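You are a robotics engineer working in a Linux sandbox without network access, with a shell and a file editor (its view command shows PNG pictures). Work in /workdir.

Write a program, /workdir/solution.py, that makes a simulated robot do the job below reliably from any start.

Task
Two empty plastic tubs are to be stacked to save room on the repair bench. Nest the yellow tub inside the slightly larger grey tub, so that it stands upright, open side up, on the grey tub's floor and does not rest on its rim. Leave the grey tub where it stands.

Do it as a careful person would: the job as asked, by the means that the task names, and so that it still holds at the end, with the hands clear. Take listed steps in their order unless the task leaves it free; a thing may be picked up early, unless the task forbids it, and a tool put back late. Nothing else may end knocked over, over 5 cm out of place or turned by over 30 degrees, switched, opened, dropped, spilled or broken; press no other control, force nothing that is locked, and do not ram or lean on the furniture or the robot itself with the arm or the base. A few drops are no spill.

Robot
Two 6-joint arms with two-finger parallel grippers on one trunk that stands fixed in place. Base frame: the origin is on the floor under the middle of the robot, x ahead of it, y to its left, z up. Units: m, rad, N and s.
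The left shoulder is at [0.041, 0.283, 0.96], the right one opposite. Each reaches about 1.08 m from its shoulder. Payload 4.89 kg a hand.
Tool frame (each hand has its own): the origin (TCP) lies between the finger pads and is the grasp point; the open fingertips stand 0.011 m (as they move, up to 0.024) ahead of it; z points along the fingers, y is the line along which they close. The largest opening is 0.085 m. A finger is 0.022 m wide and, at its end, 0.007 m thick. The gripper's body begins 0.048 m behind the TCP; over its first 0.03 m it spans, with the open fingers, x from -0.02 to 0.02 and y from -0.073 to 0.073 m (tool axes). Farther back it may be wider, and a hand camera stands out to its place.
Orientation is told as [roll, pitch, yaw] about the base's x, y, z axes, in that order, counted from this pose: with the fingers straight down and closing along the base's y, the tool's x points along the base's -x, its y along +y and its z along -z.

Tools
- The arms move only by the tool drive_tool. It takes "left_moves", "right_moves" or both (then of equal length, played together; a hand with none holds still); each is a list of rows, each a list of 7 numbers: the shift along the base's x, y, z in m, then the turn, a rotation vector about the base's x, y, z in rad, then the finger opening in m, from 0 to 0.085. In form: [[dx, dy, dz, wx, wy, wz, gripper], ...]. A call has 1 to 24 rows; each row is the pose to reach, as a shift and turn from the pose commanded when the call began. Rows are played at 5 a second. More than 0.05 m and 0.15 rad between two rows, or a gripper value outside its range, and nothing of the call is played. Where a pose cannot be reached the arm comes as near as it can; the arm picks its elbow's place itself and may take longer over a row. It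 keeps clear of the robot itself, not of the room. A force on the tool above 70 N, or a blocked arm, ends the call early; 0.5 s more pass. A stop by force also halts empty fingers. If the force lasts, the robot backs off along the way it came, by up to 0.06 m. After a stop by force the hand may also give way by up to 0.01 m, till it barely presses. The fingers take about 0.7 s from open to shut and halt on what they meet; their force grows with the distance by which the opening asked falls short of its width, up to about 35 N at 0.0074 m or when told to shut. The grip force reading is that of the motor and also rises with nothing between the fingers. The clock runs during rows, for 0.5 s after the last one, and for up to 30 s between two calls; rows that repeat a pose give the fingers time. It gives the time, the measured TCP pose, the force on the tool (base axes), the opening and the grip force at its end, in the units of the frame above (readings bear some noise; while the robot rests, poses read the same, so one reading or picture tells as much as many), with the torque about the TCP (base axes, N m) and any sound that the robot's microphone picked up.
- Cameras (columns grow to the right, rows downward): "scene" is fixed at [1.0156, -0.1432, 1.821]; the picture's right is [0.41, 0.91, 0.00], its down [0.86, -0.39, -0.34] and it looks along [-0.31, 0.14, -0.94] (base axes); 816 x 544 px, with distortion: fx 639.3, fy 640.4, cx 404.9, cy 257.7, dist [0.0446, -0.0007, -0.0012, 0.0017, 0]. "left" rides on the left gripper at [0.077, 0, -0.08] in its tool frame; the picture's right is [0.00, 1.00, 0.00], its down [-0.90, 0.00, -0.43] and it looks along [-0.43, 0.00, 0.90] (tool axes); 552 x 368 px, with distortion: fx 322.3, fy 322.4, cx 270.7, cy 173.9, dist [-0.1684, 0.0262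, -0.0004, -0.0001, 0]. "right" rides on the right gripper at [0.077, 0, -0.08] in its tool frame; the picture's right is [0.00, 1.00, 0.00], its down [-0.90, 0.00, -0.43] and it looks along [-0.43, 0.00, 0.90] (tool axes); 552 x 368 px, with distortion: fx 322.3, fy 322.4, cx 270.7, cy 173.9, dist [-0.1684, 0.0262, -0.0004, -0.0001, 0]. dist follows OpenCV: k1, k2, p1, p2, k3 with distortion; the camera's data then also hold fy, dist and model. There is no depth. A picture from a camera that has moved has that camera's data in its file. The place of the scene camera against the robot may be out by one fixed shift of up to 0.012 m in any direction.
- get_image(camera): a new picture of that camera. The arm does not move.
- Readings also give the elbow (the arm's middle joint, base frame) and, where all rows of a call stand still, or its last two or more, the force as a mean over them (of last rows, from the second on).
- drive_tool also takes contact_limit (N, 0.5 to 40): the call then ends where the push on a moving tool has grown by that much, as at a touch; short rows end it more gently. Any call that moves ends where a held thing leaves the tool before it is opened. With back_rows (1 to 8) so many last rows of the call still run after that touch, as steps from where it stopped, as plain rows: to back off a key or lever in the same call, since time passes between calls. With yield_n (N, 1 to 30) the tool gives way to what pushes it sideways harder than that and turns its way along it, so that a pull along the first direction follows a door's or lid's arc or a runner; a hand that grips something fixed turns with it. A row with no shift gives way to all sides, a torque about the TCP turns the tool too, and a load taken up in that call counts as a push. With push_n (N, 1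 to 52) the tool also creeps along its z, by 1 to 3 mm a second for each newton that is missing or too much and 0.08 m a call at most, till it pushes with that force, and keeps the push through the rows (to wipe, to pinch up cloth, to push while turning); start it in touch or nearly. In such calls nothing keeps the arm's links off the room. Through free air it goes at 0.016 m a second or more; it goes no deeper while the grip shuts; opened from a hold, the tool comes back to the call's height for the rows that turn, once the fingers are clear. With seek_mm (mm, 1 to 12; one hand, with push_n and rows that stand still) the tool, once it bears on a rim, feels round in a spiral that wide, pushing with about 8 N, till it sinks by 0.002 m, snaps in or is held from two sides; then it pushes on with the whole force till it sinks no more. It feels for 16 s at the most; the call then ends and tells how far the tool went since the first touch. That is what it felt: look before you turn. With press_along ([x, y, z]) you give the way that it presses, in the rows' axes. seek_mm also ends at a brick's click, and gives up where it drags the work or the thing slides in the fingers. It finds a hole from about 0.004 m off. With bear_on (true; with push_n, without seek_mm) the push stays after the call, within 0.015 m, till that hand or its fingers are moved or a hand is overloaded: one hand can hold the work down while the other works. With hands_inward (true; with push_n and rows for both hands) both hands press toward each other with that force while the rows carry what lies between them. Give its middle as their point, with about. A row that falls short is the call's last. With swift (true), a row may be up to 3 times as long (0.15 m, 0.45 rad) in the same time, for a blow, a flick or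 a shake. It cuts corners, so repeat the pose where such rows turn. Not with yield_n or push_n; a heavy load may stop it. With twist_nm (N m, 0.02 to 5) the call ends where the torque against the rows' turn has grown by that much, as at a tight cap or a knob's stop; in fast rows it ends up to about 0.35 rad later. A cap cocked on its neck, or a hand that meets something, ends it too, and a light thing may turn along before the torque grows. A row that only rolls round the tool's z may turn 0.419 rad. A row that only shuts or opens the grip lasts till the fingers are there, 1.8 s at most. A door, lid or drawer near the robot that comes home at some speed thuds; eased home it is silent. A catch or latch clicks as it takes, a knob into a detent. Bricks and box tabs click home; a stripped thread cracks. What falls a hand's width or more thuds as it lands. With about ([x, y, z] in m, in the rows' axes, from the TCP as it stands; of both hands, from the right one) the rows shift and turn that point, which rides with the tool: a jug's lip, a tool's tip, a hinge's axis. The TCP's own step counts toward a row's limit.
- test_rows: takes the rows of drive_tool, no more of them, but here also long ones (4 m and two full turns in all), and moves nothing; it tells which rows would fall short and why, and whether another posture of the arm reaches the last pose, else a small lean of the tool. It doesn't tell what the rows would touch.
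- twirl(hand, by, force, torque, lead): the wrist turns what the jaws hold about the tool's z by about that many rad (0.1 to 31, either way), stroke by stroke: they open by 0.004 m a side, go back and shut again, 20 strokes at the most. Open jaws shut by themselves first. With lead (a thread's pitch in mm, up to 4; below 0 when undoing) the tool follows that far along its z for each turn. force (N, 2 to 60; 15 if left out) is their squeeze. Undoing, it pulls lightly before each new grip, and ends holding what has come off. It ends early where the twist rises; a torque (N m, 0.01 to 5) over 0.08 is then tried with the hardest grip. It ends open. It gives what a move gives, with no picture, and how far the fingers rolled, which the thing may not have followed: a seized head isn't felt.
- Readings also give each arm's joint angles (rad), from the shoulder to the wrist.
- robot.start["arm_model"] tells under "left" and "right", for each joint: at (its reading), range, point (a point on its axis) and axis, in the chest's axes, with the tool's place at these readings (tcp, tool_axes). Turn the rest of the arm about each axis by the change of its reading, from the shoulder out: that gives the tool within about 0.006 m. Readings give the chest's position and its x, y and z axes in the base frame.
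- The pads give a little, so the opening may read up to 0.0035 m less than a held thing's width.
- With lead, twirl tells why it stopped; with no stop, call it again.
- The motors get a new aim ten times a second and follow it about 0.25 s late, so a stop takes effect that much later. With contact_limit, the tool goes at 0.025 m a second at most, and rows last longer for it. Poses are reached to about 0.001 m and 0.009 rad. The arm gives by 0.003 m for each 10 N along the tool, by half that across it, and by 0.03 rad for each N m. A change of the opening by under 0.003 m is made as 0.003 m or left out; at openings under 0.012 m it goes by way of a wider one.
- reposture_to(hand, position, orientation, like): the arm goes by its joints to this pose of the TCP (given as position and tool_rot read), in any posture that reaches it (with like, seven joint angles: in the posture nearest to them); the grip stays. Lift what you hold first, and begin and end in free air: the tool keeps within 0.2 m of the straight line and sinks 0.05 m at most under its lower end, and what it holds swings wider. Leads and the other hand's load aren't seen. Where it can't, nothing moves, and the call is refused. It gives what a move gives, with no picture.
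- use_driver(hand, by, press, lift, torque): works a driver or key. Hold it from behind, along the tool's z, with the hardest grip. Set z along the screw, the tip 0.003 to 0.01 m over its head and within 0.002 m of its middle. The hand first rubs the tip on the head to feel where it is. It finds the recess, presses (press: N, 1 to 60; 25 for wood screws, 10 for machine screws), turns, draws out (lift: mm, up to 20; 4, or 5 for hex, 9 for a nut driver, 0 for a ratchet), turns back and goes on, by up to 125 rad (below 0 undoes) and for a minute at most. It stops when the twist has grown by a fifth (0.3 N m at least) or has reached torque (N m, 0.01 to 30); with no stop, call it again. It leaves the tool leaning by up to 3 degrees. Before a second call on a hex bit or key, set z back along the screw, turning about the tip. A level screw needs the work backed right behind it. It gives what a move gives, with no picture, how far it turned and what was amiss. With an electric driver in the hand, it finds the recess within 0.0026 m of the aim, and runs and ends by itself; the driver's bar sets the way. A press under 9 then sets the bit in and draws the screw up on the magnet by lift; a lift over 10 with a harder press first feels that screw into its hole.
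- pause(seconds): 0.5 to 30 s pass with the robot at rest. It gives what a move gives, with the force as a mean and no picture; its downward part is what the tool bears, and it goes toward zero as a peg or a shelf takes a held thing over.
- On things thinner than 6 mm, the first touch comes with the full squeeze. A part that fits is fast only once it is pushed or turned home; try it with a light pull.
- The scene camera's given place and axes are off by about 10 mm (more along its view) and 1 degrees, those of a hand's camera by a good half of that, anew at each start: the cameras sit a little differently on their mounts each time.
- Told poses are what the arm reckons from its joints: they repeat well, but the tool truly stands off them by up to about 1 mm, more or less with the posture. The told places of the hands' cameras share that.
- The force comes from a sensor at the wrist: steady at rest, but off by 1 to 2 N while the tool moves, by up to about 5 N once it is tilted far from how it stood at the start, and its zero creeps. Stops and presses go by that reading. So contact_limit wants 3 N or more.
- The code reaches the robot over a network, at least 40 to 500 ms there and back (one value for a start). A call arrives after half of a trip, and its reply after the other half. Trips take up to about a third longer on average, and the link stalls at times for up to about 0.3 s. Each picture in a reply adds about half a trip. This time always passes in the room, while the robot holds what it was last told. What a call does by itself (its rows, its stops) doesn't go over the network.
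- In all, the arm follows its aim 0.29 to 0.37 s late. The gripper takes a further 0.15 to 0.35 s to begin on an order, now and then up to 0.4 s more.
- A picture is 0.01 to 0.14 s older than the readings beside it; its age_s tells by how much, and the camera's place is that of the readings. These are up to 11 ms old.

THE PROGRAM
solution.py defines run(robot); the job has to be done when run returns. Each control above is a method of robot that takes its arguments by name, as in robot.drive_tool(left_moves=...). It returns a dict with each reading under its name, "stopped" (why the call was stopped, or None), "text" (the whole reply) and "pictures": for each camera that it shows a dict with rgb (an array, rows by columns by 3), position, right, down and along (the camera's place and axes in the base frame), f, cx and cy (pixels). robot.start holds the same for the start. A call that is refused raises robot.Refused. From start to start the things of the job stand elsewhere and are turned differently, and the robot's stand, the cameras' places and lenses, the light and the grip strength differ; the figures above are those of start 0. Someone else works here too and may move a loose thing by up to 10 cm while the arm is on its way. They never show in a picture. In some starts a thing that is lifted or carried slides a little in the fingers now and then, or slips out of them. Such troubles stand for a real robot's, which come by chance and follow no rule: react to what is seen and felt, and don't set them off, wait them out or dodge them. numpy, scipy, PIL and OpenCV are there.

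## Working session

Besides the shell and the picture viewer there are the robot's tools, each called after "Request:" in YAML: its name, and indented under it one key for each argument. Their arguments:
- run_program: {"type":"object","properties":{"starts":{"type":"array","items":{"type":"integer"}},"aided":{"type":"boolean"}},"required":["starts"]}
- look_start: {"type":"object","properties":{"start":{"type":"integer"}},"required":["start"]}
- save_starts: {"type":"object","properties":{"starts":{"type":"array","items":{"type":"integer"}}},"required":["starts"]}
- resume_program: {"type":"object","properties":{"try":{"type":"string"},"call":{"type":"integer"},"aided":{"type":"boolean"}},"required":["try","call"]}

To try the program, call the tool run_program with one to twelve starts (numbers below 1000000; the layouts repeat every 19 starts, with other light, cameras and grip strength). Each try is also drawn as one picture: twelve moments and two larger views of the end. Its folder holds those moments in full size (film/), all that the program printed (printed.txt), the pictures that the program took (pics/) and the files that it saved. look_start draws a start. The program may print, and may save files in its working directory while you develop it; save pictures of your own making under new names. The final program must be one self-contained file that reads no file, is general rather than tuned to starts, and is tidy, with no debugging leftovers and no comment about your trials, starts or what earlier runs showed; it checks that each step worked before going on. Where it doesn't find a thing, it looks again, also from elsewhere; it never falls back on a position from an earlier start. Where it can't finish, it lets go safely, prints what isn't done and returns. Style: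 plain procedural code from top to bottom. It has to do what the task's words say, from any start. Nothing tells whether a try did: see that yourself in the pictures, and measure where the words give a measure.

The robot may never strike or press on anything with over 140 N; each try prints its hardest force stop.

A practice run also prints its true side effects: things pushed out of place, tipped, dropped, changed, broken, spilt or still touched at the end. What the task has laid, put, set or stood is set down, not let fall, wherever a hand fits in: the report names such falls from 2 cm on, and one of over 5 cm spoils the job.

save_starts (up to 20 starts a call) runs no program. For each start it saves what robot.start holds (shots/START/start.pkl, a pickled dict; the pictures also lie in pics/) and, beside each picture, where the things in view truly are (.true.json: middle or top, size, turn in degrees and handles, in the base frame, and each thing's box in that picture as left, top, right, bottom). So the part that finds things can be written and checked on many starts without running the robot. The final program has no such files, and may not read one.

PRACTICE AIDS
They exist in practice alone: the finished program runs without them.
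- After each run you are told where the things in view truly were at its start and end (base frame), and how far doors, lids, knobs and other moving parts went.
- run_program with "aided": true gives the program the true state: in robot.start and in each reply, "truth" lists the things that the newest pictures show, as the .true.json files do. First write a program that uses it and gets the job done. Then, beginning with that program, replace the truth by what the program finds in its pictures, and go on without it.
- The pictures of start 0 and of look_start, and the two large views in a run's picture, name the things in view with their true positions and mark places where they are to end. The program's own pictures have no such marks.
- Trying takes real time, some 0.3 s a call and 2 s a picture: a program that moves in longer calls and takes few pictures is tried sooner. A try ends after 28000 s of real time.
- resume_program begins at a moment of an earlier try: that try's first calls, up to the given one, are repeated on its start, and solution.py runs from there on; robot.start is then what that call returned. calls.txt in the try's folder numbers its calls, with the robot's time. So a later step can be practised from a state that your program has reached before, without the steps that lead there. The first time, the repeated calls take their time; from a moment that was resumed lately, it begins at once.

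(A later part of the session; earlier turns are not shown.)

Request:
run_program:
  starts: [1,6,8,17,18,7]
  aided: true

```text
start 1: the program ran to its end; ended at 121 s after 68 calls; force stops 0; side effects: none; picture: runs/013_start1/film.png
truly, at the start (base frame, m): frets tub middle [0.781, 0.252, 0.925], turned 150.0 degrees; scrap tape tub top [0.82, -0.096, 0.883], turned 180.0 degrees; valve tester power switch middle [0.814, 0.545, 0.965], turned to -7.0 degrees (shut -7.0, open 7.0); amplifier valve middle [0.692, 0.596, 0.895], turned -88.0 degrees; valve tester test key middle [0.81, 0.62, 0.963], slid to -0.0 (shut 0.0, open 0.003); amplifier valve middle [0.691, 0.691, 0.895], turned 83.0 degrees; valve tester heater v selector middle [0.808, 0.715, 0.969], turned to 0.0 degrees (shut 0.0, open 150.0); valve tester middle [0.87, 0.64, 0.921], turned -90.0 degrees; scrap tape tub middle [0.82, -0.096, 0.92], turned 180.0 degrees
truly, at the end (base frame, m): frets tub middle [0.822, -0.097, 0.929], turned 180.0 degrees; scrap tape tub top [0.82, -0.096, 0.883], turned 180.0 degrees
truly, parts that move: valve tester power switch turns from -7 (shut) to 7 (open) degrees: -7 at the start, -7 to -7 on the way, -7 at the end; valve tester test key slides from 0 (shut) to 3 (open) mm: -0 at the start, -0 to -0 on the way, -0 at the end; valve tester heater v selector turns from 0 (shut) to 150 (open) degrees: 0 at the start, 0 to 0 on the way, 0 at the end; polish spray trigger turns from 0 (shut) to 20 (open) degrees: -0 at the start, -0 to -0 on the way, -0 at the end
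1688, 1.0623], 0.0, [-0.1, 0.3, 0.0]), 'right': ([0.675, -0.395, 1.28, 0.0, -0.468, 1.113], [0.694, -0.1528, 1.2798], 0.085, [0.1, -0.1, -0.2])} stopped in row 6 (left hand): the held thing left the tool; the commanded pose is now the measured one stopped in row 6 (left hand): the held thing left the tool; the commanded pose is now the measured o
     GRIP t62.7 left [0.6977, 0.1688, 1.0623] open 0.0 grip 18.9 F [-0.1, 0.3, 0.0] M [-0.09, -0.01, 0.02] None | est rim z 1.084
Looking again: the tub slipped out of the fingers.
[73] LOC7 y58/g59 Y [0.8   0.181 0.924] t0.0 y155.3 ERR [ 1  0 -1] 0.3 tt0 | G [ 0.821 -0.099  0.92 ] t0.0 y-0.2 ERR [ 1 -3  0] -0.2 ttNone | 1.6s
   PLAN ('left', array([ 0.108,  0.   ,  0.023,  0.   ,  0.25 , -1.571])) 0.0s
[82] LOC8 y48/g32 Y [0.801 0.18  0.924] t0.0 y155.3 ERR [ 2 -1 -1] 0.3 tt0 | G [ 0.821 -0.099  0.92 ] t0.0 y0.0 ERR [ 1 -3  0] 0.0 tt0 | 1.3s
     GRIP t90.4 left [0.7022, 0.2258, 0.9476] open 0.0027 grip 18.8 F [-0.2, -0.5, 0.5] M [0.04, 0.0, 0.03] None | est rim z 0.969
     GRIP t92.5 left [0.702, 0.2252, 1.063] open 0.0031 grip 19.2 F [0.2, 0.2, -3.1] M [0.07, 0.3, -0.03] None | est rim z 0.969
[92] LOC9 held y37/g32 Y [0.801 0.178 1.04 ] t1.2 y154.9 ERR [ 1 -2  1] -0.1 tt1 | G [ 0.821 -0.099  0.92 ] t0.0 y-0.1 ERR [ 1 -3  0] -0.1 tt0 | 1.2s
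     GRIP t99.3 left [0.7121, -0.0974, 1.0613] open 0.0031 grip 19.2 F [0.2, 0.0, -2.7] M [-0.03, 0.35, 0.0] None | est rim z 1.085
[99] LOC10 held y35/g27 Y [ 0.82  -0.1    1.039] t0.6 y179.9 ERR [ 0 -2  1] -0.1 tt1 | G [ 0.821 -0.099  0.92 ] t0.0 y0.1 ERR [ 1 -3  0] 0.1 tt0 | 1.1s
     GRIP t103.4 left [0.7132, -0.0965, 1.0617] open 0.0031 grip 18.5 F [0.0, -0.4, -2.5] M [0.04, 0.3, -0.03] None | est rim z 1.084
   MOVE! {'left': ([0.713, -0.096, 0.929, -0.018, 0.246, 1.568], [0.7133, -0.0968, 0.9516], 0.0031, [0.1, -0.2, -1.4])} stopped in row 13 (left hand): the force on the tool changed by as much as was asked; the commanded pose now lies on the row's line, as far  stopped in row 13 (left hand): the force on the tool changed by as much as was asked; the commanded 
     GRIP t109.1 left [0.7133, -0.0968, 0.9516] open 0.0031 grip 19.3 F [0.1, -0.2, -1.4] M [-0.07, 0.31, -0.01] None | est rim z 1.084
   LOWERED True [0.822, -0.097, 0.929] tilt 0 grey [0.82, -0.096, 0.92]
[120] LOC11 y55/g55 Y [ 0.823 -0.099  0.929] t0.0 y179.8 ERR [ 1 -2  0] -0.2 tt0 | G [ 0.82  -0.098  0.92 ] t0.0 y0.0 ERR [ 0 -2  0] 0.0 ttNone | 1.3s
Done: the yellow tub stands on the grey tub's floor.

start 6: the program ran to its end; ended at 87 s after 48 calls; force stops 0; side effects: none; picture: runs/013_start6/film.png
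truly, at the start (base frame, m): frets tub middle [0.748, 0.201, 0.925], turned -86.0 degrees; scrap tape tub top [0.687, -0.12, 0.883], turned 180.0 degrees; scrap tape tub middle [0.687, -0.12, 0.92], turned 180.0 degrees
truly, at the end (base frame, m): frets tub middle [0.687, -0.12, 0.929], turned 0.0 degrees; scrap tape tub top [0.687, -0.12, 0.883], turned 180.0 degrees
truly, parts that move: valve tester power switch turns from -7 (shut) to 7 (open) degrees: -7 at the start, -7 to -7 on the way, -7 at the end; valve tester test key slides from 0 (shut) to 3 (open) mm: -0 at the start, -0 to -0 on the way, -0 at the end; polish spray trigger turns from 0 (shut) to 20 (open) degrees: -0 at the start, -0 to -0 on the way, -0 at the end
.7428, 0.3097, 0.9805], 0.0028, [0.3, -0.8, -0.7])} stopped in row 10 (left hand): the force on the tool changed by as much as was asked; the commanded pose now lies on the row's line, as far  stopped in row 10 (left hand): the force on the tool changed by as much as was asked; the commanded 
     GRIP t31.0 left [0.7428, 0.3097, 0.9805] open 0.0028 grip 19.8 F [0.3, -0.8, -0.7] M [0.2, 0.01, -0.04] None | est rim z 1.031
   LOWERED True [0.749, 0.201, 0.925] tilt 0 grey [0.687, -0.12, 0.92]
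Looking again: the tub slid in the fingers and was lowered.
[39] LOC4 y60/g57 Y [0.751 0.202 0.923] t0.0 y93.8 ERR [ 2  1 -2] -0.2 tt0 | G [ 0.689 -0.12   0.92 ] t0.0 y-0.1 ERR [2 0 0] -0.1 ttNone | 1.3s
   PLAN ('left', array([ 0.108,  0.   ,  0.02 ,  0.   ,  0.   , -1.571])) 0.0s
[45] LOC5 y47/g24 Y [0.751 0.202 0.924] t0.0 y93.9 ERR [ 2  1 -1] -0.1 tt0 | G [ 0.689 -0.119  0.92 ] t0.0 y0.0 ERR [2 1 0] 0.0 tt0 | 1.5s
     GRIP t54.5 left [0.7436, 0.3107, 0.9445] open 0.0028 grip 20.0 F [-0.2, 0.1, 0.7] M [0.0, 0.14, -0.02] None | est rim z 0.969
     GRIP t56.7 left [0.7433, 0.311, 1.0603] open 0.0028 grip 20.1 F [0.2, -0.8, -3.0] M [0.42, 0.03, -0.03] None | est rim z 0.969
[57] LOC6 held y39/g24 Y [0.751 0.204 1.037] t1.2 y93.6 ERR [ 3  2 -2] -0.4 tt1 | G [ 0.689 -0.12   0.92 ] t0.0 y0.0 ERR [2 0 0] 0.0 tt0 | 1.3s
     GRIP t64.5 left [0.5809, -0.1206, 1.061] open 0.0032 grip 19.7 F [0.0, -0.7, -2.8] M [0.09, 0.35, 0.01] None | est rim z 1.082
[64] LOC7 held y33/g28 Y [ 0.691 -0.121  1.038] t1.2 y-179.6 ERR [ 2  1 -1] 0.4 tt1 | G [ 0.689 -0.119  0.92 ] t0.0 y-0.0 ERR [2 1 0] -0.0 tt0 | 1.1s
     GRIP t68.3 left [0.5784, -0.1179, 1.0622] open 0.0028 grip 19.7 F [0.0, -0.8, -2.4] M [0.14, 0.31, 0.0] None | est rim z 1.083
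   MOVE! {'left': ([0.579, -0.118, 0.93, -0.004, -0.02, 1.565], [0.5788, -0.1177, 0.9487], 0.0028, [0.2, -1.1, -0.9])} stopped in row 14 (left hand): the force on the tool changed by as much as was asked; the commanded pose now lies on the row's line, as far  stopped in row 14 (left hand): the force on the tool changed by as much as was asked; the commanded 
     GRIP t74.3 left [0.5788, -0.1177, 0.9487] open 0.0028 grip 19.7 F [0.2, -1.1, -0.9] M [0.17, 0.02, 0.0] None | est rim z 1.083
   LOWERED True [0.687, -0.12, 0.929] tilt 0 grey [0.687, -0.12, 0.92]
[86] LOC8 y58/g55 Y [ 0.69  -0.119  0.929] t0.0 y-179.6 ERR [3 1 0] 0.4 tt0 | G [ 0.689 -0.119  0.92 ] t0.0 y0.5 ERR [2 1 0] 0.5 ttNone | 1.2s
Done: the yellow tub stands on the grey tub's floor.

start 8: the program ran to its end; ended at 66 s after 42 calls; force stops 0; side effects: none; picture: runs/013_start8/film.png
truly, at the start (base frame, m): frets tub middle [0.784, 0.101, 0.925], turned 39.0 degrees; scrap tape tub top [0.87, -0.225, 0.883], turned 180.0 degrees
truly, at the end (base frame, m): frets tub middle [0.87, -0.225, 0.929], turned 0.0 degrees; scrap tape tub top [0.87, -0.225, 0.883], turned 180.0 degrees
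truly, parts that move: valve tester power switch turns from -7 (shut) to 7 (open) degrees: -7 at the start, -7 to -7 on the way, -7 at the end
 -0.3, 0.2] M [-0.04, 0.03, -0.01] None | est rim z 0.970
   MOVE! {'right': ([0.702, 0.035, 1.06, -0.0, 0.0, -0.898], [0.7024, 0.0354, 1.0601], 0.0, [0.1, 0.5, 0.5])} stopped in row 4 (right hand): the held thing left the tool; the commanded pose is now the measured one stopped in row 4 (right hand): the held thing left the tool; the commanded pose is now the measured 
     GRIP t21.0 right [0.7024, 0.0354, 1.0601] open 0.0 grip 29.2 F [0.1, 0.5, 0.5] M [-0.08, 0.02, -0.03] None | est rim z 0.970
Looking again: the tub slipped out of the fingers.
[28] LOC3 y54/g58 Y [0.777 0.097 0.925] t0.0 y38.5 ERR [2 4 0] 0.5 tt0 | G [ 0.872 -0.223  0.92 ] t0.0 y-0.2 ERR [2 2 0] -0.2 ttNone | 1.6s
   PLAN ('right', array([-0.108,  0.   ,  0.02 ,  0.   ,  0.   , -1.571])) 0.0s
[35] LOC4 y45/g33 Y [0.778 0.095 0.925] t0.0 y38.3 ERR [3 2 0] 0.3 tt0 | G [ 0.873 -0.225  0.92 ] t0.0 y-0.4 ERR [3 0 0] -0.4 tt0 | 1.5s
     GRIP t42.1 right [0.6918, 0.0272, 0.9448] open 0.0027 grip 34.3 F [0.2, 0.1, 0.5] M [-0.07, -0.01, -0.04] None | est rim z 0.970
     GRIP t44.1 right [0.692, 0.0268, 1.0595] open 0.0027 grip 34.7 F [0.0, -0.4, -3.6] M [-0.14, 0.24, -0.02] None | est rim z 0.970
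[44] LOC5 held y34/g30 Y [0.78  0.096 1.036] t2.3 y38.1 ERR [4 1 2] -0.9 tt1 | G [ 0.875 -0.222  0.92 ] t0.0 y-0.1 ERR [5 3 0] -0.1 tt0 | 1.3s
     GRIP t49.0 right [0.7617, -0.223, 1.0586] open 0.0027 grip 34.4 F [0.5, 0.9, -2.5] M [-0.13, 0.39, -0.04] None | est rim z 1.081
[49] LOC6 held y34/g24 Y [ 0.874 -0.22   1.038] t1.6 y0.7 ERR [3 1 1] -0.3 tt1 | G [ 0.873 -0.223  0.92 ] t0.0 y-0.2 ERR [3 2 0] -0.2 tt0 | 1.1s
     GRIP t51.4 right [0.7607, -0.2244, 1.063] open 0.0027 grip 34.5 F [0.0, 0.3, -3.0] M [-0.05, 0.31, -0.02] None | est rim z 1.083
   MOVE! {'right': ([0.761, -0.224, 0.931, 0.008, -0.013, -1.574], [0.76, -0.2249, 0.954], 0.0027, [0.4, -0.3, -2.9])} stopped in row 13 (right hand): the force on the tool changed by as much as was asked; the commanded pose now lies on the row's line, as far stopped in row 13 (right hand): the force on the tool changed by as much as was asked; the commanded
     GRIP t56.8 right [0.76, -0.2249, 0.954] open 0.0027 grip 34.4 F [0.4, -0.3, -2.9] M [0.03, 0.37, -0.02] None | est rim z 1.083
   LOWERED True [0.869, -0.225, 0.931] tilt 0 grey [0.87, -0.225, 0.92]
[66] LOC7 y60/g55 Y [ 0.873 -0.223  0.928] t0.0 y-0.3 ERR [ 3  2 -1] -0.3 tt0 | G [ 0.873 -0.222  0.92 ] t0.0 y-0.1 ERR [3 3 0] -0.1 ttNone | 1.2s
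Done: the yellow tub stands on the grey tub's floor.

start 17: the program ran to its end; ended at 80 s after 48 calls; force stops 0; side effects: none; picture: runs/013_start17/film.png
truly, at the start (base frame, m): frets tub middle [0.722, 0.08, 0.925], turned 67.0 degrees; scrap tape tub top [0.692, -0.22, 0.883], turned 180.0 degrees; scrap tape tub middle [0.692, -0.22, 0.92], turned 180.0 degrees; amplifier valve middle [0.692, 0.546, 0.895], turned -88.0 degrees
truly, at the end (base frame, m): frets tub middle [0.692, -0.22, 0.929], turned 0.0 degrees; scrap tape tub top [0.692, -0.22, 0.883], turned 180.0 degrees
truly, parts that move: valve tester test key slides from 0 (shut) to 3 (open) mm: -0 at the start, -0 to -0 on the way, -0 at the end
, -0.4, -0.7])} stopped in row 9 (right hand): the force on the tool changed by as much as was asked; the commanded pose now lies on the row's line, as far  stopped in row 9 (right hand): the force on the tool changed by as much as was asked; the commanded 
     GRIP t29.2 right [0.6794, -0.0212, 0.9851] open 0.0027 grip 15.9 F [-0.7, -0.4, -0.7] M [-0.05, -0.15, 0.0] None | est rim z 1.007
   LOWERED True [0.721, 0.079, 0.925] tilt 0 grey [0.692, -0.22, 0.92]
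Looking again: the tub slid in the fingers and was lowered.
[37] LOC4 y59/g59 Y [0.722 0.079 0.923] t0.0 y-112.8 ERR [ 0  0 -2] 0.2 tt0 | G [ 0.692 -0.222  0.92 ] t0.0 y-0.2 ERR [ 0 -2  0] -0.2 ttNone | 1.6s
   PLAN ('right', array([0.108, 0.   , 0.02 , 0.   , 0.   , 1.571])) 0.0s
[44] LOC5 y44/g40 Y [0.723 0.077 0.923] t0.0 y-112.5 ERR [ 1 -2 -2] 0.5 tt0 | G [ 0.693 -0.223  0.92 ] t0.0 y-0.1 ERR [ 1 -3  0] -0.1 tt0 | 1.6s
     GRIP t52.1 right [0.6815, -0.0224, 0.9427] open 0.0031 grip 16.2 F [0.0, -0.1, 0.2] M [0.0, -0.01, -0.13] None | est rim z 0.968
     GRIP t54.1 right [0.6813, -0.0226, 1.0601] open 0.0031 grip 15.9 F [-0.1, 0.1, -3.4] M [-0.32, 0.11, -0.02] None | est rim z 0.968
[54] LOC6 held y38/g31 Y [0.721 0.078 1.038] t1.6 y-112.2 ERR [ 1  0 -1] -0.2 tt1 | G [ 0.692 -0.222  0.92 ] t0.0 y0.3 ERR [ 0 -2  0] 0.3 tt0 | 1.1s
     GRIP t59.4 right [0.5839, -0.2243, 1.0585] open 0.0031 grip 16.1 F [0.3, -0.5, -2.9] M [0.04, 0.36, -0.02] None | est rim z 1.083
[59] LOC7 held y37/g28 Y [ 0.693 -0.222  1.04 ] t1.0 y-179.8 ERR [1 0 0] 0.2 tt0 | G [ 0.692 -0.222  0.92 ] t0.0 y-0.2 ERR [ 0 -2  0] -0.2 tt0 | 1.1s
     GRIP t62.6 right [0.5834, -0.2223, 1.0578] open 0.0031 grip 16.2 F [0.1, -0.2, -2.7] M [0.04, 0.33, -0.04] None | est rim z 1.085
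   MOVE! {'right': ([0.583, -0.223, 0.926, 0.002, -0.007, -1.573], [0.5831, -0.2226, 0.9467], 0.0027, [0.2, 0.2, -1.5])} stopped in row 13 (right hand): the force on the tool changed by as much as was asked; the commanded pose now lies on the row's line, as far stopped in row 13 (right hand): the force on the tool changed by as much as was asked; the commanded
     GRIP t68.2 right [0.5831, -0.2226, 0.9467] open 0.0027 grip 15.8 F [0.2, 0.2, -1.5] M [0.07, 0.1, -0.04] None | est rim z 1.085
   LOWERED True [0.692, -0.22, 0.929] tilt 0 grey [0.692, -0.22, 0.92]
[79] LOC8 y55/g57 Y [ 0.693 -0.223  0.928] t0.0 y-179.5 ERR [ 1 -3 -1] 0.5 tt0 | G [ 0.692 -0.222  0.92 ] t0.0 y0.3 ERR [ 0 -2  0] 0.3 ttNone | 1.3s
Done: the yellow tub stands on the grey tub's floor.

start 18: the program ran to its end; ended at 91 s after 47 calls; force stops 0; side effects: none; picture: runs/013_start18/film.png
truly, at the start (base frame, m): frets tub middle [0.802, 0.356, 0.925], turned -154.0 degrees; scrap tape tub top [0.706, -0.12, 0.883], turned 180.0 degrees; scrap tape tub middle [0.706, -0.12, 0.92], turned 180.0 degrees
truly, at the end (base frame, m): frets tub middle [0.706, -0.119, 0.929], turned -180.0 degrees; scrap tape tub top [0.706, -0.12, 0.883], turned 180.0 degrees
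truly, parts that move: valve tester power switch turns from -7 (shut) to 7 (open) degrees: -7 at the start, -7 to -7 on the way, -7 at the end; valve tester test key slides from 0 (shut) to 3 (open) mm: -0 at the start, -0 to -0 on the way, -0 at the end; valve tester heater v selector turns from 0 (shut) to 150 (open) degrees: 0 at the start, 0 to 0 on the way, 0 at the end; polish spray trigger turns from 0 (shut) to 20 (open) degrees: -0 at the start, -0 to -0 on the way, -0 at the end
 0.0027, [-0.1, 0.1, -1.7])} stopped in row 11 (left hand): the force on the tool changed by as much as was asked; the commanded pose now lies on the row's line, as far  stopped in row 11 (left hand): the force on the tool changed by as much as was asked; the commanded 
     GRIP t34.0 left [0.7045, 0.3043, 0.9753] open 0.0027 grip 27.3 F [-0.1, 0.1, -1.7] M [-0.07, -0.02, 0.02] None | est rim z 1.052
   LOWERED True [0.8, 0.355, 0.925] tilt 0 grey [0.706, -0.12, 0.92]
Looking again: the tub slid in the fingers and was lowered.
[42] LOC4 y60/g55 Y [0.8   0.354 0.923] t0.0 y27.1 ERR [ 0 -1 -2] 0.1 tt0 | G [ 0.706 -0.124  0.921] t0.0 y0.3 ERR [ 0 -4  1] 0.3 ttNone | 1.6s
   PLAN ('left', array([-0.108,  0.   ,  0.02 ,  0.   ,  0.   , -1.571])) 0.0s
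[49] LOC5 y42/g16 Y [0.8   0.353 0.923] t0.0 y26.8 ERR [ 0 -2 -2] -0.2 tt0 | G [ 0.707 -0.125  0.92 ] t0.0 y0.2 ERR [ 1 -5  0] 0.2 tt0 | 1.6s
     GRIP t59.6 left [0.7033, 0.3045, 0.943] open 0.0027 grip 27.6 F [-0.3, 0.2, 0.5] M [-0.01, -0.07, -0.02] None | est rim z 0.968
     GRIP t62.0 left [0.7029, 0.3038, 1.0598] open 0.0027 grip 27.2 F [-0.4, 0.2, -3.1] M [-0.17, 0.22, 0.0] None | est rim z 0.968
[62] LOC6 held y34/g18 Y [0.796 0.35  1.04 ] t1.3 y26.8 ERR [-3 -5  1] -0.2 tt1 | G [ 0.704 -0.125  0.92 ] t0.0 y0.2 ERR [-2 -5  0] 0.2 tt0 | 1.4s
     GRIP t70.4 left [0.5991, -0.1243, 1.058] open 0.0027 grip 27.7 F [-0.1, 0.3, -2.5] M [-0.07, 0.32, -0.01] None | est rim z 1.085
[70] LOC7 held y35/g24 Y [ 0.705 -0.127  1.038] t0.7 y0.3 ERR [-2 -6  0] -0.7 tt1 | G [ 0.704 -0.125  0.92 ] t0.0 y-0.2 ERR [-2 -5  0] -0.2 tt0 | 0.9s
     GRIP t74.7 left [0.5977, -0.1214, 1.0592] open 0.0027 grip 27.4 F [-0.2, -0.2, -2.8] M [0.03, 0.27, 0.01] None | est rim z 1.083
   MOVE! {'left': ([0.598, -0.122, 0.928, 0.002, 0.022, -1.571], [0.5978, -0.1215, 0.9482], 0.0027, [0.1, -0.3, -2.3])} stopped in row 13 (left hand): the force on the tool changed by as much as was asked; the commanded pose now lies on the row's line, as far  stopped in row 13 (left hand): the force on the tool changed by as much as was asked; the commanded 
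     GRIP t80.7 left [0.5978, -0.1215, 0.9482] open 0.0027 grip 27.5 F [0.1, -0.3, -2.3] M [-0.03, 0.17, 0.02] None | est rim z 1.083
   LOWERED True [0.706, -0.119, 0.93] tilt 0 grey [0.706, -0.12, 0.92]
[88] LOC8 y59/g52 Y [ 0.705 -0.122  0.928] t0.0 y-0.0 ERR [-1 -3 -1] -0.0 tt0 | G [ 0.705 -0.123  0.92 ] t0.0 y-0.1 ERR [-1 -3  0] -0.1 ttNone | 1.2s
Done: the yellow tub stands on the grey tub's floor.

start 7: the program ran to its end; ended at 130 s after 70 calls; force stops 0; side effects: none; picture: runs/013_start7/film.png
truly, at the start (base frame, m): frets tub middle [0.697, 0.351, 0.925], turned 22.0 degrees; scrap tape tub top [0.82, -0.129, 0.883], turned 180.0 degrees; scrap tape tub middle [0.82, -0.129, 0.92], turned 180.0 degrees
truly, at the end (base frame, m): frets tub middle [0.82, -0.13, 0.929], turned 0.0 degrees; scrap tape tub top [0.82, -0.129, 0.883], turned 180.0 degrees
truly, parts that move: valve tester power switch turns from -7 (shut) to 7 (open) degrees: -7 at the start, -7 to -7 on the way, -7 at the end; valve tester test key slides from 0 (shut) to 3 (open) mm: -0 at the start, -0 to -0 on the way, -0 at the end; valve tester heater v selector turns from 0 (shut) to 150 (open) degrees: 0 at the start, 0 to 0 on the way, 0 at the end
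649], 0.0, [-1.3, 0.4, -0.1]), 'right': ([0.668, -0.425, 1.28, -0.0, -0.468, 1.094], [0.6548, -0.2119, 1.2801], 0.0851, [1.0, -0.3, -1.0])} stopped in row 11 (left hand): the held thing left the tool; the commanded pose is now the measured one stopped in row 11 (left hand): the held thing left the tool; the commanded pose is now the measured 
     GRIP t73.3 left [0.6559, 0.0774, 1.0649] open 0.0 grip 22.8 F [-1.3, 0.4, -0.1] M [-0.08, -0.18, 0.04] None | est rim z 1.083
Looking again: the tub slipped out of the fingers.
[84] LOC7 y55/g59 Y [0.747 0.157 0.923] t0.0 y10.3 ERR [ 0 -1 -2] 0.3 tt0 | G [ 0.82  -0.132  0.92 ] t0.0 y-0.1 ERR [ 0 -3  0] -0.1 ttNone | 1.5s
   PLAN ('right', array([-0.108,  0.   ,  0.02 ,  0.   ,  0.   , -1.571])) 0.0s
[92] LOC8 y44/g36 Y [0.749 0.157 0.926] t0.0 y10.3 ERR [ 2 -1  1] 0.3 tt0 | G [ 0.822 -0.131  0.92 ] t0.0 y-0.1 ERR [ 2 -2  0] -0.1 tt0 | 1.5s
     GRIP t100.6 right [0.6422, 0.138, 0.9461] open 0.0027 grip 27.8 F [-0.8, -0.7, -0.1] M [0.08, 0.03, 0.01] None | est rim z 0.971
     GRIP t102.7 right [0.6418, 0.1379, 1.0594] open 0.0027 grip 27.5 F [0.0, -0.4, -3.3] M [0.0, 0.31, -0.01] None | est rim z 0.971
[103] LOC9 held y34/g29 Y [0.75  0.157 1.037] t2.0 y10.2 ERR [ 2 -1  0] 0.2 tt1 | G [ 0.821 -0.132  0.92 ] t0.0 y0.0 ERR [ 1 -3  0] 0.0 tt0 | 1.1s
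     GRIP t109.0 right [0.7104, -0.1296, 1.0579] open 0.0027 grip 27.3 F [0.2, -0.5, -2.9] M [0.06, 0.35, 0.0] None | est rim z 1.082
[109] LOC10 held y34/g25 Y [ 0.822 -0.129  1.038] t0.8 y0.2 ERR [ 2 -1  0] 0.2 tt1 | G [ 0.823 -0.131  0.92 ] t0.0 y0.1 ERR [ 3 -2  0] 0.1 tt0 | 1.1s
     GRIP t113.0 right [0.7109, -0.1318, 1.0596] open 0.0027 grip 27.9 F [-0.2, -0.5, -2.9] M [0.07, 0.29, 0.02] None | est rim z 1.083
   MOVE! {'right': ([0.711, -0.132, 0.928, 0.028, -0.012, -1.571], [0.7107, -0.131, 0.9504], 0.0027, [0.2, -0.6, -1.7])} stopped in row 13 (right hand): the force on the tool changed by as much as was asked; the commanded pose now lies on the row's line, as far stopped in row 13 (right hand): the force on the tool changed by as much as was asked; the commanded
     GRIP t118.6 right [0.7107, -0.131, 0.9504] open 0.0027 grip 27.1 F [0.2, -0.6, -1.7] M [0.16, 0.34, 0.02] None | est rim z 1.083
   LOWERED True [0.819, -0.13, 0.931] tilt 1 grey [0.82, -0.129, 0.92]
[129] LOC11 y59/g55 Y [ 0.822 -0.131  0.928] t0.0 y0.3 ERR [ 2 -1 -1] 0.3 tt0 | G [ 0.822 -0.131  0.92 ] t0.0 y0.0 ERR [ 2 -2  0] 0.0 ttNone | 1.3s
Done: the yellow tub stands on the grey tub's floor.
```

```bash
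cd /workdir && cp dev/main_011.py solution.py; for s in 1 6 8 17 18 7; do echo == $s; grep -E "GRIP|TIP|LOWERED|Looking|held y|one:" runs/013_start$s/printed.txt | cut -c1-150; done
```

```text
== 1
   TIP 0.034
     GRIP t22.0 left [0.6895, 0.3059, 0.9824] open 0.0027 grip 18.5 F [-0.1, -0.2, 1.0] M [0.06, -0.06, -0.03] None | est rim z 0.970
     GRIP t23.9 left [0.689, 0.3059, 1.0633] open 0.0047 grip 20.7 F [0.0, -0.3, -2.5] M [0.18, 0.2, -0.04] None | est rim z 0.970
[24] LOC3 held y42/g28 Y [0.777 0.252 0.988] t9.5 y148.9 ERR [ 3 -2  0] -0.1 tt10 | G [ 0.823 -0.099  0.92 ] t0.0 y-0.1 ERR [ 3 -3  0] -0.1 tt0 | 1.3s
     GRIP t30.8 left [0.6892, 0.3054, 0.983] open 0.0027 grip 18.6 F [-0.6, -0.4, -1.1] M [0.12, -0.09, -0.08] None | est rim z 1.033
   LOWERED True [0.783, 0.25, 0.925] tilt 0 grey [0.82, -0.096, 0.92]
Looking again: the tub slid in the fingers and was lowered.
     GRIP t56.3 left [0.6905, 0.3049, 0.9472] open 0.0027 grip 18.5 F [-0.1, -0.1, 0.8] M [0.0, -0.03, -0.04] None | est rim z 0.969
     GRIP t58.4 left [0.6896, 0.3049, 1.0639] open 0.0031 grip 19.1 F [0.0, -0.1, -3.1] M [0.12, 0.27, -0.02] None | est rim z 0.969
[58] LOC6 held y38/g28 Y [0.782 0.25  1.039] t1.8 y150.3 ERR [-1  0  0] 0.3 tt1 | G [ 0.821 -0.099  0.92 ] t0.0 y-0.2 ERR [ 1 -3  0] -0.2 tt0 | 1.3s
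     GRIP t62.7 left [0.6977, 0.1688, 1.0623] open 0.0 grip 18.9 F [-0.1, 0.3, 0.0] M [-0.09, -0.01, 0.02] None | est rim z 1.084
Looking again: the tub slipped out of the fingers.
     GRIP t90.4 left [0.7022, 0.2258, 0.9476] open 0.0027 grip 18.8 F [-0.2, -0.5, 0.5] M [0.04, 0.0, 0.03] None | est rim z 0.969
     GRIP t92.5 left [0.702, 0.2252, 1.063] open 0.0031 grip 19.2 F [0.2, 0.2, -3.1] M [0.07, 0.3, -0.03] None | est rim z 0.969
[92] LOC9 held y37/g32 Y [0.801 0.178 1.04 ] t1.2 y154.9 ERR [ 1 -2  1] -0.1 tt1 | G [ 0.821 -0.099  0.92 ] t0.0 y-0.1 ERR [ 1 -3  0] -0.1 tt0 | 1.2s
     GRIP t99.3 left [0.7121, -0.0974, 1.0613] open 0.0031 grip 19.2 F [0.2, 0.0, -2.7] M [-0.03, 0.35, 0.0] None | est rim z 1.085
[99] LOC10 held y35/g27 Y [ 0.82  -0.1    1.039] t0.6 y179.9 ERR [ 0 -2  1] -0.1 tt1 | G [ 0.821 -0.099  0.92 ] t0.0 y0.1 ERR [ 1 -3  0] 0.1 tt0 | 1.1
     GRIP t103.4 left [0.7132, -0.0965, 1.0617] open 0.0031 grip 18.5 F [0.0, -0.4, -2.5] M [0.04, 0.3, -0.03] None | est rim z 1.084
     GRIP t109.1 left [0.7133, -0.0968, 0.9516] open 0.0031 grip 19.3 F [0.1, -0.2, -1.4] M [-0.07, 0.31, -0.01] None | est rim z 1.084
   LOWERED True [0.822, -0.097, 0.929] tilt 0 grey [0.82, -0.096, 0.92]
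Done: the yellow tub stands on the grey tub's floor.
== 6
   TIP 0.036
     GRIP t21.8 left [0.7424, 0.3099, 0.98] open 0.0028 grip 19.8 F [0.1, -0.6, 0.6] M [0.13, -0.08, -0.04] None | est rim z 0.969
     GRIP t23.6 left [0.7424, 0.3103, 1.0604] open 0.0048 grip 22.0 F [-0.2, -0.3, -3.0] M [0.33, -0.01, 0.0] None | est rim z 0.969
[24] LOC3 held y43/g25 Y [0.749 0.212 0.986] t10.8 y93.9 ERR [2 2 0] -0.1 tt10 | G [ 0.688 -0.12   0.919] t0.0 y-0.2 ERR [ 1  0 -1] -0.2 tt0 | 1.3s
     GRIP t31.0 left [0.7428, 0.3097, 0.9805] open 0.0028 grip 19.8 F [0.3, -0.8, -0.7] M [0.2, 0.01, -0.04] None | est rim z 1.031
   LOWERED True [0.749, 0.201, 0.925] tilt 0 grey [0.687, -0.12, 0.92]
Looking again: the tub slid in the fingers and was lowered.
     GRIP t54.5 left [0.7436, 0.3107, 0.9445] open 0.0028 grip 20.0 F [-0.2, 0.1, 0.7] M [0.0, 0.14, -0.02] None | est rim z 0.969
     GRIP t56.7 left [0.7433, 0.311, 1.0603] open 0.0028 grip 20.1 F [0.2, -0.8, -3.0] M [0.42, 0.03, -0.03] None | est rim z 0.969
[57] LOC6 held y39/g24 Y [0.751 0.204 1.037] t1.2 y93.6 ERR [ 3  2 -2] -0.4 tt1 | G [ 0.689 -0.12   0.92 ] t0.0 y0.0 ERR [2 0 0] 0.0 tt0 | 1.3s
     GRIP t64.5 left [0.5809, -0.1206, 1.061] open 0.0032 grip 19.7 F [0.0, -0.7, -2.8] M [0.09, 0.35, 0.01] None | est rim z 1.082
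[64] LOC7 held y33/g28 Y [ 0.691 -0.121  1.038] t1.2 y-179.6 ERR [ 2  1 -1] 0.4 tt1 | G [ 0.689 -0.119  0.92 ] t0.0 y-0.0 ERR [2 1 0] -0.0 tt0 | 1.1s
     GRIP t68.3 left [0.5784, -0.1179, 1.0622] open 0.0028 grip 19.7 F [0.0, -0.8, -2.4] M [0.14, 0.31, 0.0] None | est rim z 1.083
     GRIP t74.3 left [0.5788, -0.1177, 0.9487] open 0.0028 grip 19.7 F [0.2, -1.1, -0.9] M [0.17, 0.02, 0.0] None | est rim z 1.083
   LOWERED True [0.687, -0.12, 0.929] tilt 0 grey [0.687, -0.12, 0.92]
Done: the yellow tub stands on the grey tub's floor.
== 8
   TIP 0.038
     GRIP t19.2 right [0.7022, 0.0354, 0.9833] open 0.0027 grip 34.5 F [-0.1, -0.3, 0.2] M [-0.04, 0.03, -0.01] None | est rim z 0.970
     GRIP t21.0 right [0.7024, 0.0354, 1.0601] open 0.0 grip 29.2 F [0.1, 0.5, 0.5] M [-0.08, 0.02, -0.03] None | est rim z 0.970
Looking again: the tub slipped out of the fingers.
     GRIP t42.1 right [0.6918, 0.0272, 0.9448] open 0.0027 grip 34.3 F [0.2, 0.1, 0.5] M [-0.07, -0.01, -0.04] None | est rim z 0.970
     GRIP t44.1 right [0.692, 0.0268, 1.0595] open 0.0027 grip 34.7 F [0.0, -0.4, -3.6] M [-0.14, 0.24, -0.02] None | est rim z 0.970
[44] LOC5 held y34/g30 Y [0.78  0.096 1.036] t2.3 y38.1 ERR [4 1 2] -0.9 tt1 | G [ 0.875 -0.222  0.92 ] t0.0 y-0.1 ERR [5 3 0] -0.1 tt0 | 1.3s
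     GRIP t49.0 right [0.7617, -0.223, 1.0586] open 0.0027 grip 34.4 F [0.5, 0.9, -2.5] M [-0.13, 0.39, -0.04] None | est rim z 1.081
[49] LOC6 held y34/g24 Y [ 0.874 -0.22   1.038] t1.6 y0.7 ERR [3 1 1] -0.3 tt1 | G [ 0.873 -0.223  0.92 ] t0.0 y-0.2 ERR [3 2 0] -0.2 tt0 | 1.1s
     GRIP t51.4 right [0.7607, -0.2244, 1.063] open 0.0027 grip 34.5 F [0.0, 0.3, -3.0] M [-0.05, 0.31, -0.02] None | est rim z 1.083
     GRIP t56.8 right [0.76, -0.2249, 0.954] open 0.0027 grip 34.4 F [0.4, -0.3, -2.9] M [0.03, 0.37, -0.02] None | est rim z 1.083
   LOWERED True [0.869, -0.225, 0.931] tilt 0 grey [0.87, -0.225, 0.92]
Done: the yellow tub stands on the grey tub's floor.
== 17
   TIP 0.04
     GRIP t20.8 right [0.6794, -0.021, 0.9834] open 0.0027 grip 16.1 F [-0.1, -0.2, 0.2] M [-0.01, 0.03, -0.04] None | est rim z 0.968
     GRIP t22.5 right [0.6792, -0.0213, 1.06] open 0.0059 grip 20.1 F [-0.4, 0.3, -3.4] M [-0.24, 0.07, -0.02] None | est rim z 0.968
[22] LOC3 held y45/g37 Y [0.714 0.058 0.962] t23.0 y-112.6 ERR [ 1  0 -1] 0.4 tt22 | G [ 0.692 -0.221  0.92 ] t0.0 y0.2 ERR [ 0 -1  0] 0.2 tt0 | 1.4s
     GRIP t29.2 right [0.6794, -0.0212, 0.9851] open 0.0027 grip 15.9 F [-0.7, -0.4, -0.7] M [-0.05, -0.15, 0.0] None | est rim z 1.007
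   LOWERED True [0.721, 0.079, 0.925] tilt 0 grey [0.692, -0.22, 0.92]
Looking again: the tub slid in the fingers and was lowered.
     GRIP t52.1 right [0.6815, -0.0224, 0.9427] open 0.0031 grip 16.2 F [0.0, -0.1, 0.2] M [0.0, -0.01, -0.13] None | est rim z 0.968
     GRIP t54.1 right [0.6813, -0.0226, 1.0601] open 0.0031 grip 15.9 F [-0.1, 0.1, -3.4] M [-0.32, 0.11, -0.02] None | est rim z 0.968
[54] LOC6 held y38/g31 Y [0.721 0.078 1.038] t1.6 y-112.2 ERR [ 1  0 -1] -0.2 tt1 | G [ 0.692 -0.222  0.92 ] t0.0 y0.3 ERR [ 0 -2  0] 0.3 tt0 | 1.1s
     GRIP t59.4 right [0.5839, -0.2243, 1.0585] open 0.0031 grip 16.1 F [0.3, -0.5, -2.9] M [0.04, 0.36, -0.02] None | est rim z 1.083
[59] LOC7 held y37/g28 Y [ 0.693 -0.222  1.04 ] t1.0 y-179.8 ERR [1 0 0] 0.2 tt0 | G [ 0.692 -0.222  0.92 ] t0.0 y-0.2 ERR [ 0 -2  0] -0.2 tt0 | 1.1s
     GRIP t62.6 right [0.5834, -0.2223, 1.0578] open 0.0031 grip 16.2 F [0.1, -0.2, -2.7] M [0.04, 0.33, -0.04] None | est rim z 1.085
     GRIP t68.2 right [0.5831, -0.2226, 0.9467] open 0.0027 grip 15.8 F [0.2, 0.2, -1.5] M [0.07, 0.1, -0.04] None | est rim z 1.085
   LOWERED True [0.692, -0.22, 0.929] tilt 0 grey [0.692, -0.22, 0.92]
Done: the yellow tub stands on the grey tub's floor.
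== 18
   TIP 0.032
     GRIP t23.2 left [0.7049, 0.3046, 0.9753] open 0.0027 grip 27.8 F [-0.8, -0.5, 0.5] M [0.06, -0.07, -0.04] None | est rim z 0.968
     GRIP t25.6 left [0.7047, 0.3042, 1.0603] open 0.0031 grip 27.7 F [-0.5, 0.1, -3.1] M [-0.16, 0.2, -0.01] None | est rim z 0.968
[26] LOC3 held y35/g16 Y [0.798 0.352 1.007] t2.2 y26.8 ERR [-2 -3  0] -0.2 tt1 | G [ 0.707 -0.124  0.92 ] t0.0 y0.4 ERR [ 1 -4  0] 0.4 tt0 | 1.4s
     GRIP t34.0 left [0.7045, 0.3043, 0.9753] open 0.0027 grip 27.3 F [-0.1, 0.1, -1.7] M [-0.07, -0.02, 0.02] None | est rim z 1.052
   LOWERED True [0.8, 0.355, 0.925] tilt 0 grey [0.706, -0.12, 0.92]
Looking again: the tub slid in the fingers and was lowered.
     GRIP t59.6 left [0.7033, 0.3045, 0.943] open 0.0027 grip 27.6 F [-0.3, 0.2, 0.5] M [-0.01, -0.07, -0.02] None | est rim z 0.968
     GRIP t62.0 left [0.7029, 0.3038, 1.0598] open 0.0027 grip 27.2 F [-0.4, 0.2, -3.1] M [-0.17, 0.22, 0.0] None | est rim z 0.968
[62] LOC6 held y34/g18 Y [0.796 0.35  1.04 ] t1.3 y26.8 ERR [-3 -5  1] -0.2 tt1 | G [ 0.704 -0.125  0.92 ] t0.0 y0.2 ERR [-2 -5  0] 0.2 tt0 | 1.4s
     GRIP t70.4 left [0.5991, -0.1243, 1.058] open 0.0027 grip 27.7 F [-0.1, 0.3, -2.5] M [-0.07, 0.32, -0.01] None | est rim z 1.085
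[70] LOC7 held y35/g24 Y [ 0.705 -0.127  1.038] t0.7 y0.3 ERR [-2 -6  0] -0.7 tt1 | G [ 0.704 -0.125  0.92 ] t0.0 y-0.2 ERR [-2 -5  0] -0.2 tt0 | 0.9s
     GRIP t74.7 left [0.5977, -0.1214, 1.0592] open 0.0027 grip 27.4 F [-0.2, -0.2, -2.8] M [0.03, 0.27, 0.01] None | est rim z 1.083
     GRIP t80.7 left [0.5978, -0.1215, 0.9482] open 0.0027 grip 27.5 F [0.1, -0.3, -2.3] M [-0.03, 0.17, 0.02] None | est rim z 1.083
   LOWERED True [0.706, -0.119, 0.93] tilt 0 grey [0.706, -0.12, 0.92]
Done: the yellow tub stands on the grey tub's floor.
== 7
   TIP 0.042
     GRIP t24.1 left [0.5963, 0.3107, 0.9904] open 0.0027 grip 27.5 F [-1.6, -0.1, 0.0] M [-0.01, -0.22, 0.06] None | est rim z 0.969
     GRIP t25.7 left [0.5963, 0.3101, 1.0635] open 0.0042 grip 28.0 F [-0.3, 1.2, -3.7] M [-0.23, 0.06, 0.01] None | est rim z 0.969
[26] LOC3 held y43/g21 Y [0.677 0.336 0.96 ] t20.8 y18.4 ERR [ 0 -1 -2] -0.6 tt21 | G [ 0.819 -0.13   0.92 ] t0.0 y-0.1 ERR [-1 -1  0] -0.1 tt0 | 4.7s
     GRIP t35.5 left [0.5969, 0.3099, 0.9915] open 0.0027 grip 28.0 F [-0.4, 0.9, 0.8] M [-0.14, -0.05, -0.04] None | est rim z 1.005
   LOWERED True [0.698, 0.349, 0.925] tilt 0 grey [0.82, -0.129, 0.92]
Looking again: the tub slid in the fingers and was lowered.
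     GRIP t66.2 left [0.5975, 0.31, 0.9486] open 0.0027 grip 28.0 F [-1.1, 0.3, 0.2] M [-0.02, -0.12, 0.08] None | est rim z 0.970
     GRIP t68.2 left [0.5971, 0.3102, 1.0633] open 0.0027 grip 27.8 F [-0.6, 0.3, -3.1] M [-0.17, 0.2, 0.01] None | est rim z 0.970
[68] LOC6 held y31/g21 Y [0.7   0.348 1.038] t1.4 y19.8 ERR [ 2 -1  0] -1.2 tt1 | G [ 0.82  -0.132  0.92 ] t0.0 y-0.4 ERR [ 0 -3  0] -0.4 tt0 | 1.2s
     GRIP t73.3 left [0.6559, 0.0774, 1.0649] open 0.0 grip 22.8 F [-1.3, 0.4, -0.1] M [-0.08, -0.18, 0.04] None | est rim z 1.083
Looking again: the tub slipped out of the fingers.
     GRIP t100.6 right [0.6422, 0.138, 0.9461] open 0.0027 grip 27.8 F [-0.8, -0.7, -0.1] M [0.08, 0.03, 0.01] None | est rim z 0.971
     GRIP t102.7 right [0.6418, 0.1379, 1.0594] open 0.0027 grip 27.5 F [0.0, -0.4, -3.3] M [0.0, 0.31, -0.01] None | est rim z 0.971
[103] LOC9 held y34/g29 Y [0.75  0.157 1.037] t2.0 y10.2 ERR [ 2 -1  0] 0.2 tt1 | G [ 0.821 -0.132  0.92 ] t0.0 y0.0 ERR [ 1 -3  0] 0.0 tt0 | 1.1s
     GRIP t109.0 right [0.7104, -0.1296, 1.0579] open 0.0027 grip 27.3 F [0.2, -0.5, -2.9] M [0.06, 0.35, 0.0] None | est rim z 1.082
[109] LOC10 held y34/g25 Y [ 0.822 -0.129  1.038] t0.8 y0.2 ERR [ 2 -1  0] 0.2 tt1 | G [ 0.823 -0.131  0.92 ] t0.0 y0.1 ERR [ 3 -2  0] 0.1 tt0 | 1.1s
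     GRIP t113.0 right [0.7109, -0.1318, 1.0596] open 0.0027 grip 27.9 F [-0.2, -0.5, -2.9] M [0.07, 0.29, 0.02] None | est rim z 1.083
     GRIP t118.6 right [0.7107, -0.131, 0.9504] open 0.0027 grip 27.1 F [0.2, -0.6, -1.7] M [0.16, 0.34, 0.02] None | est rim z 1.083
   LOWERED True [0.819, -0.13, 0.931] tilt 1 grey [0.82, -0.129, 0.92]
Done: the yellow tub stands on the grey tub's floor.
```

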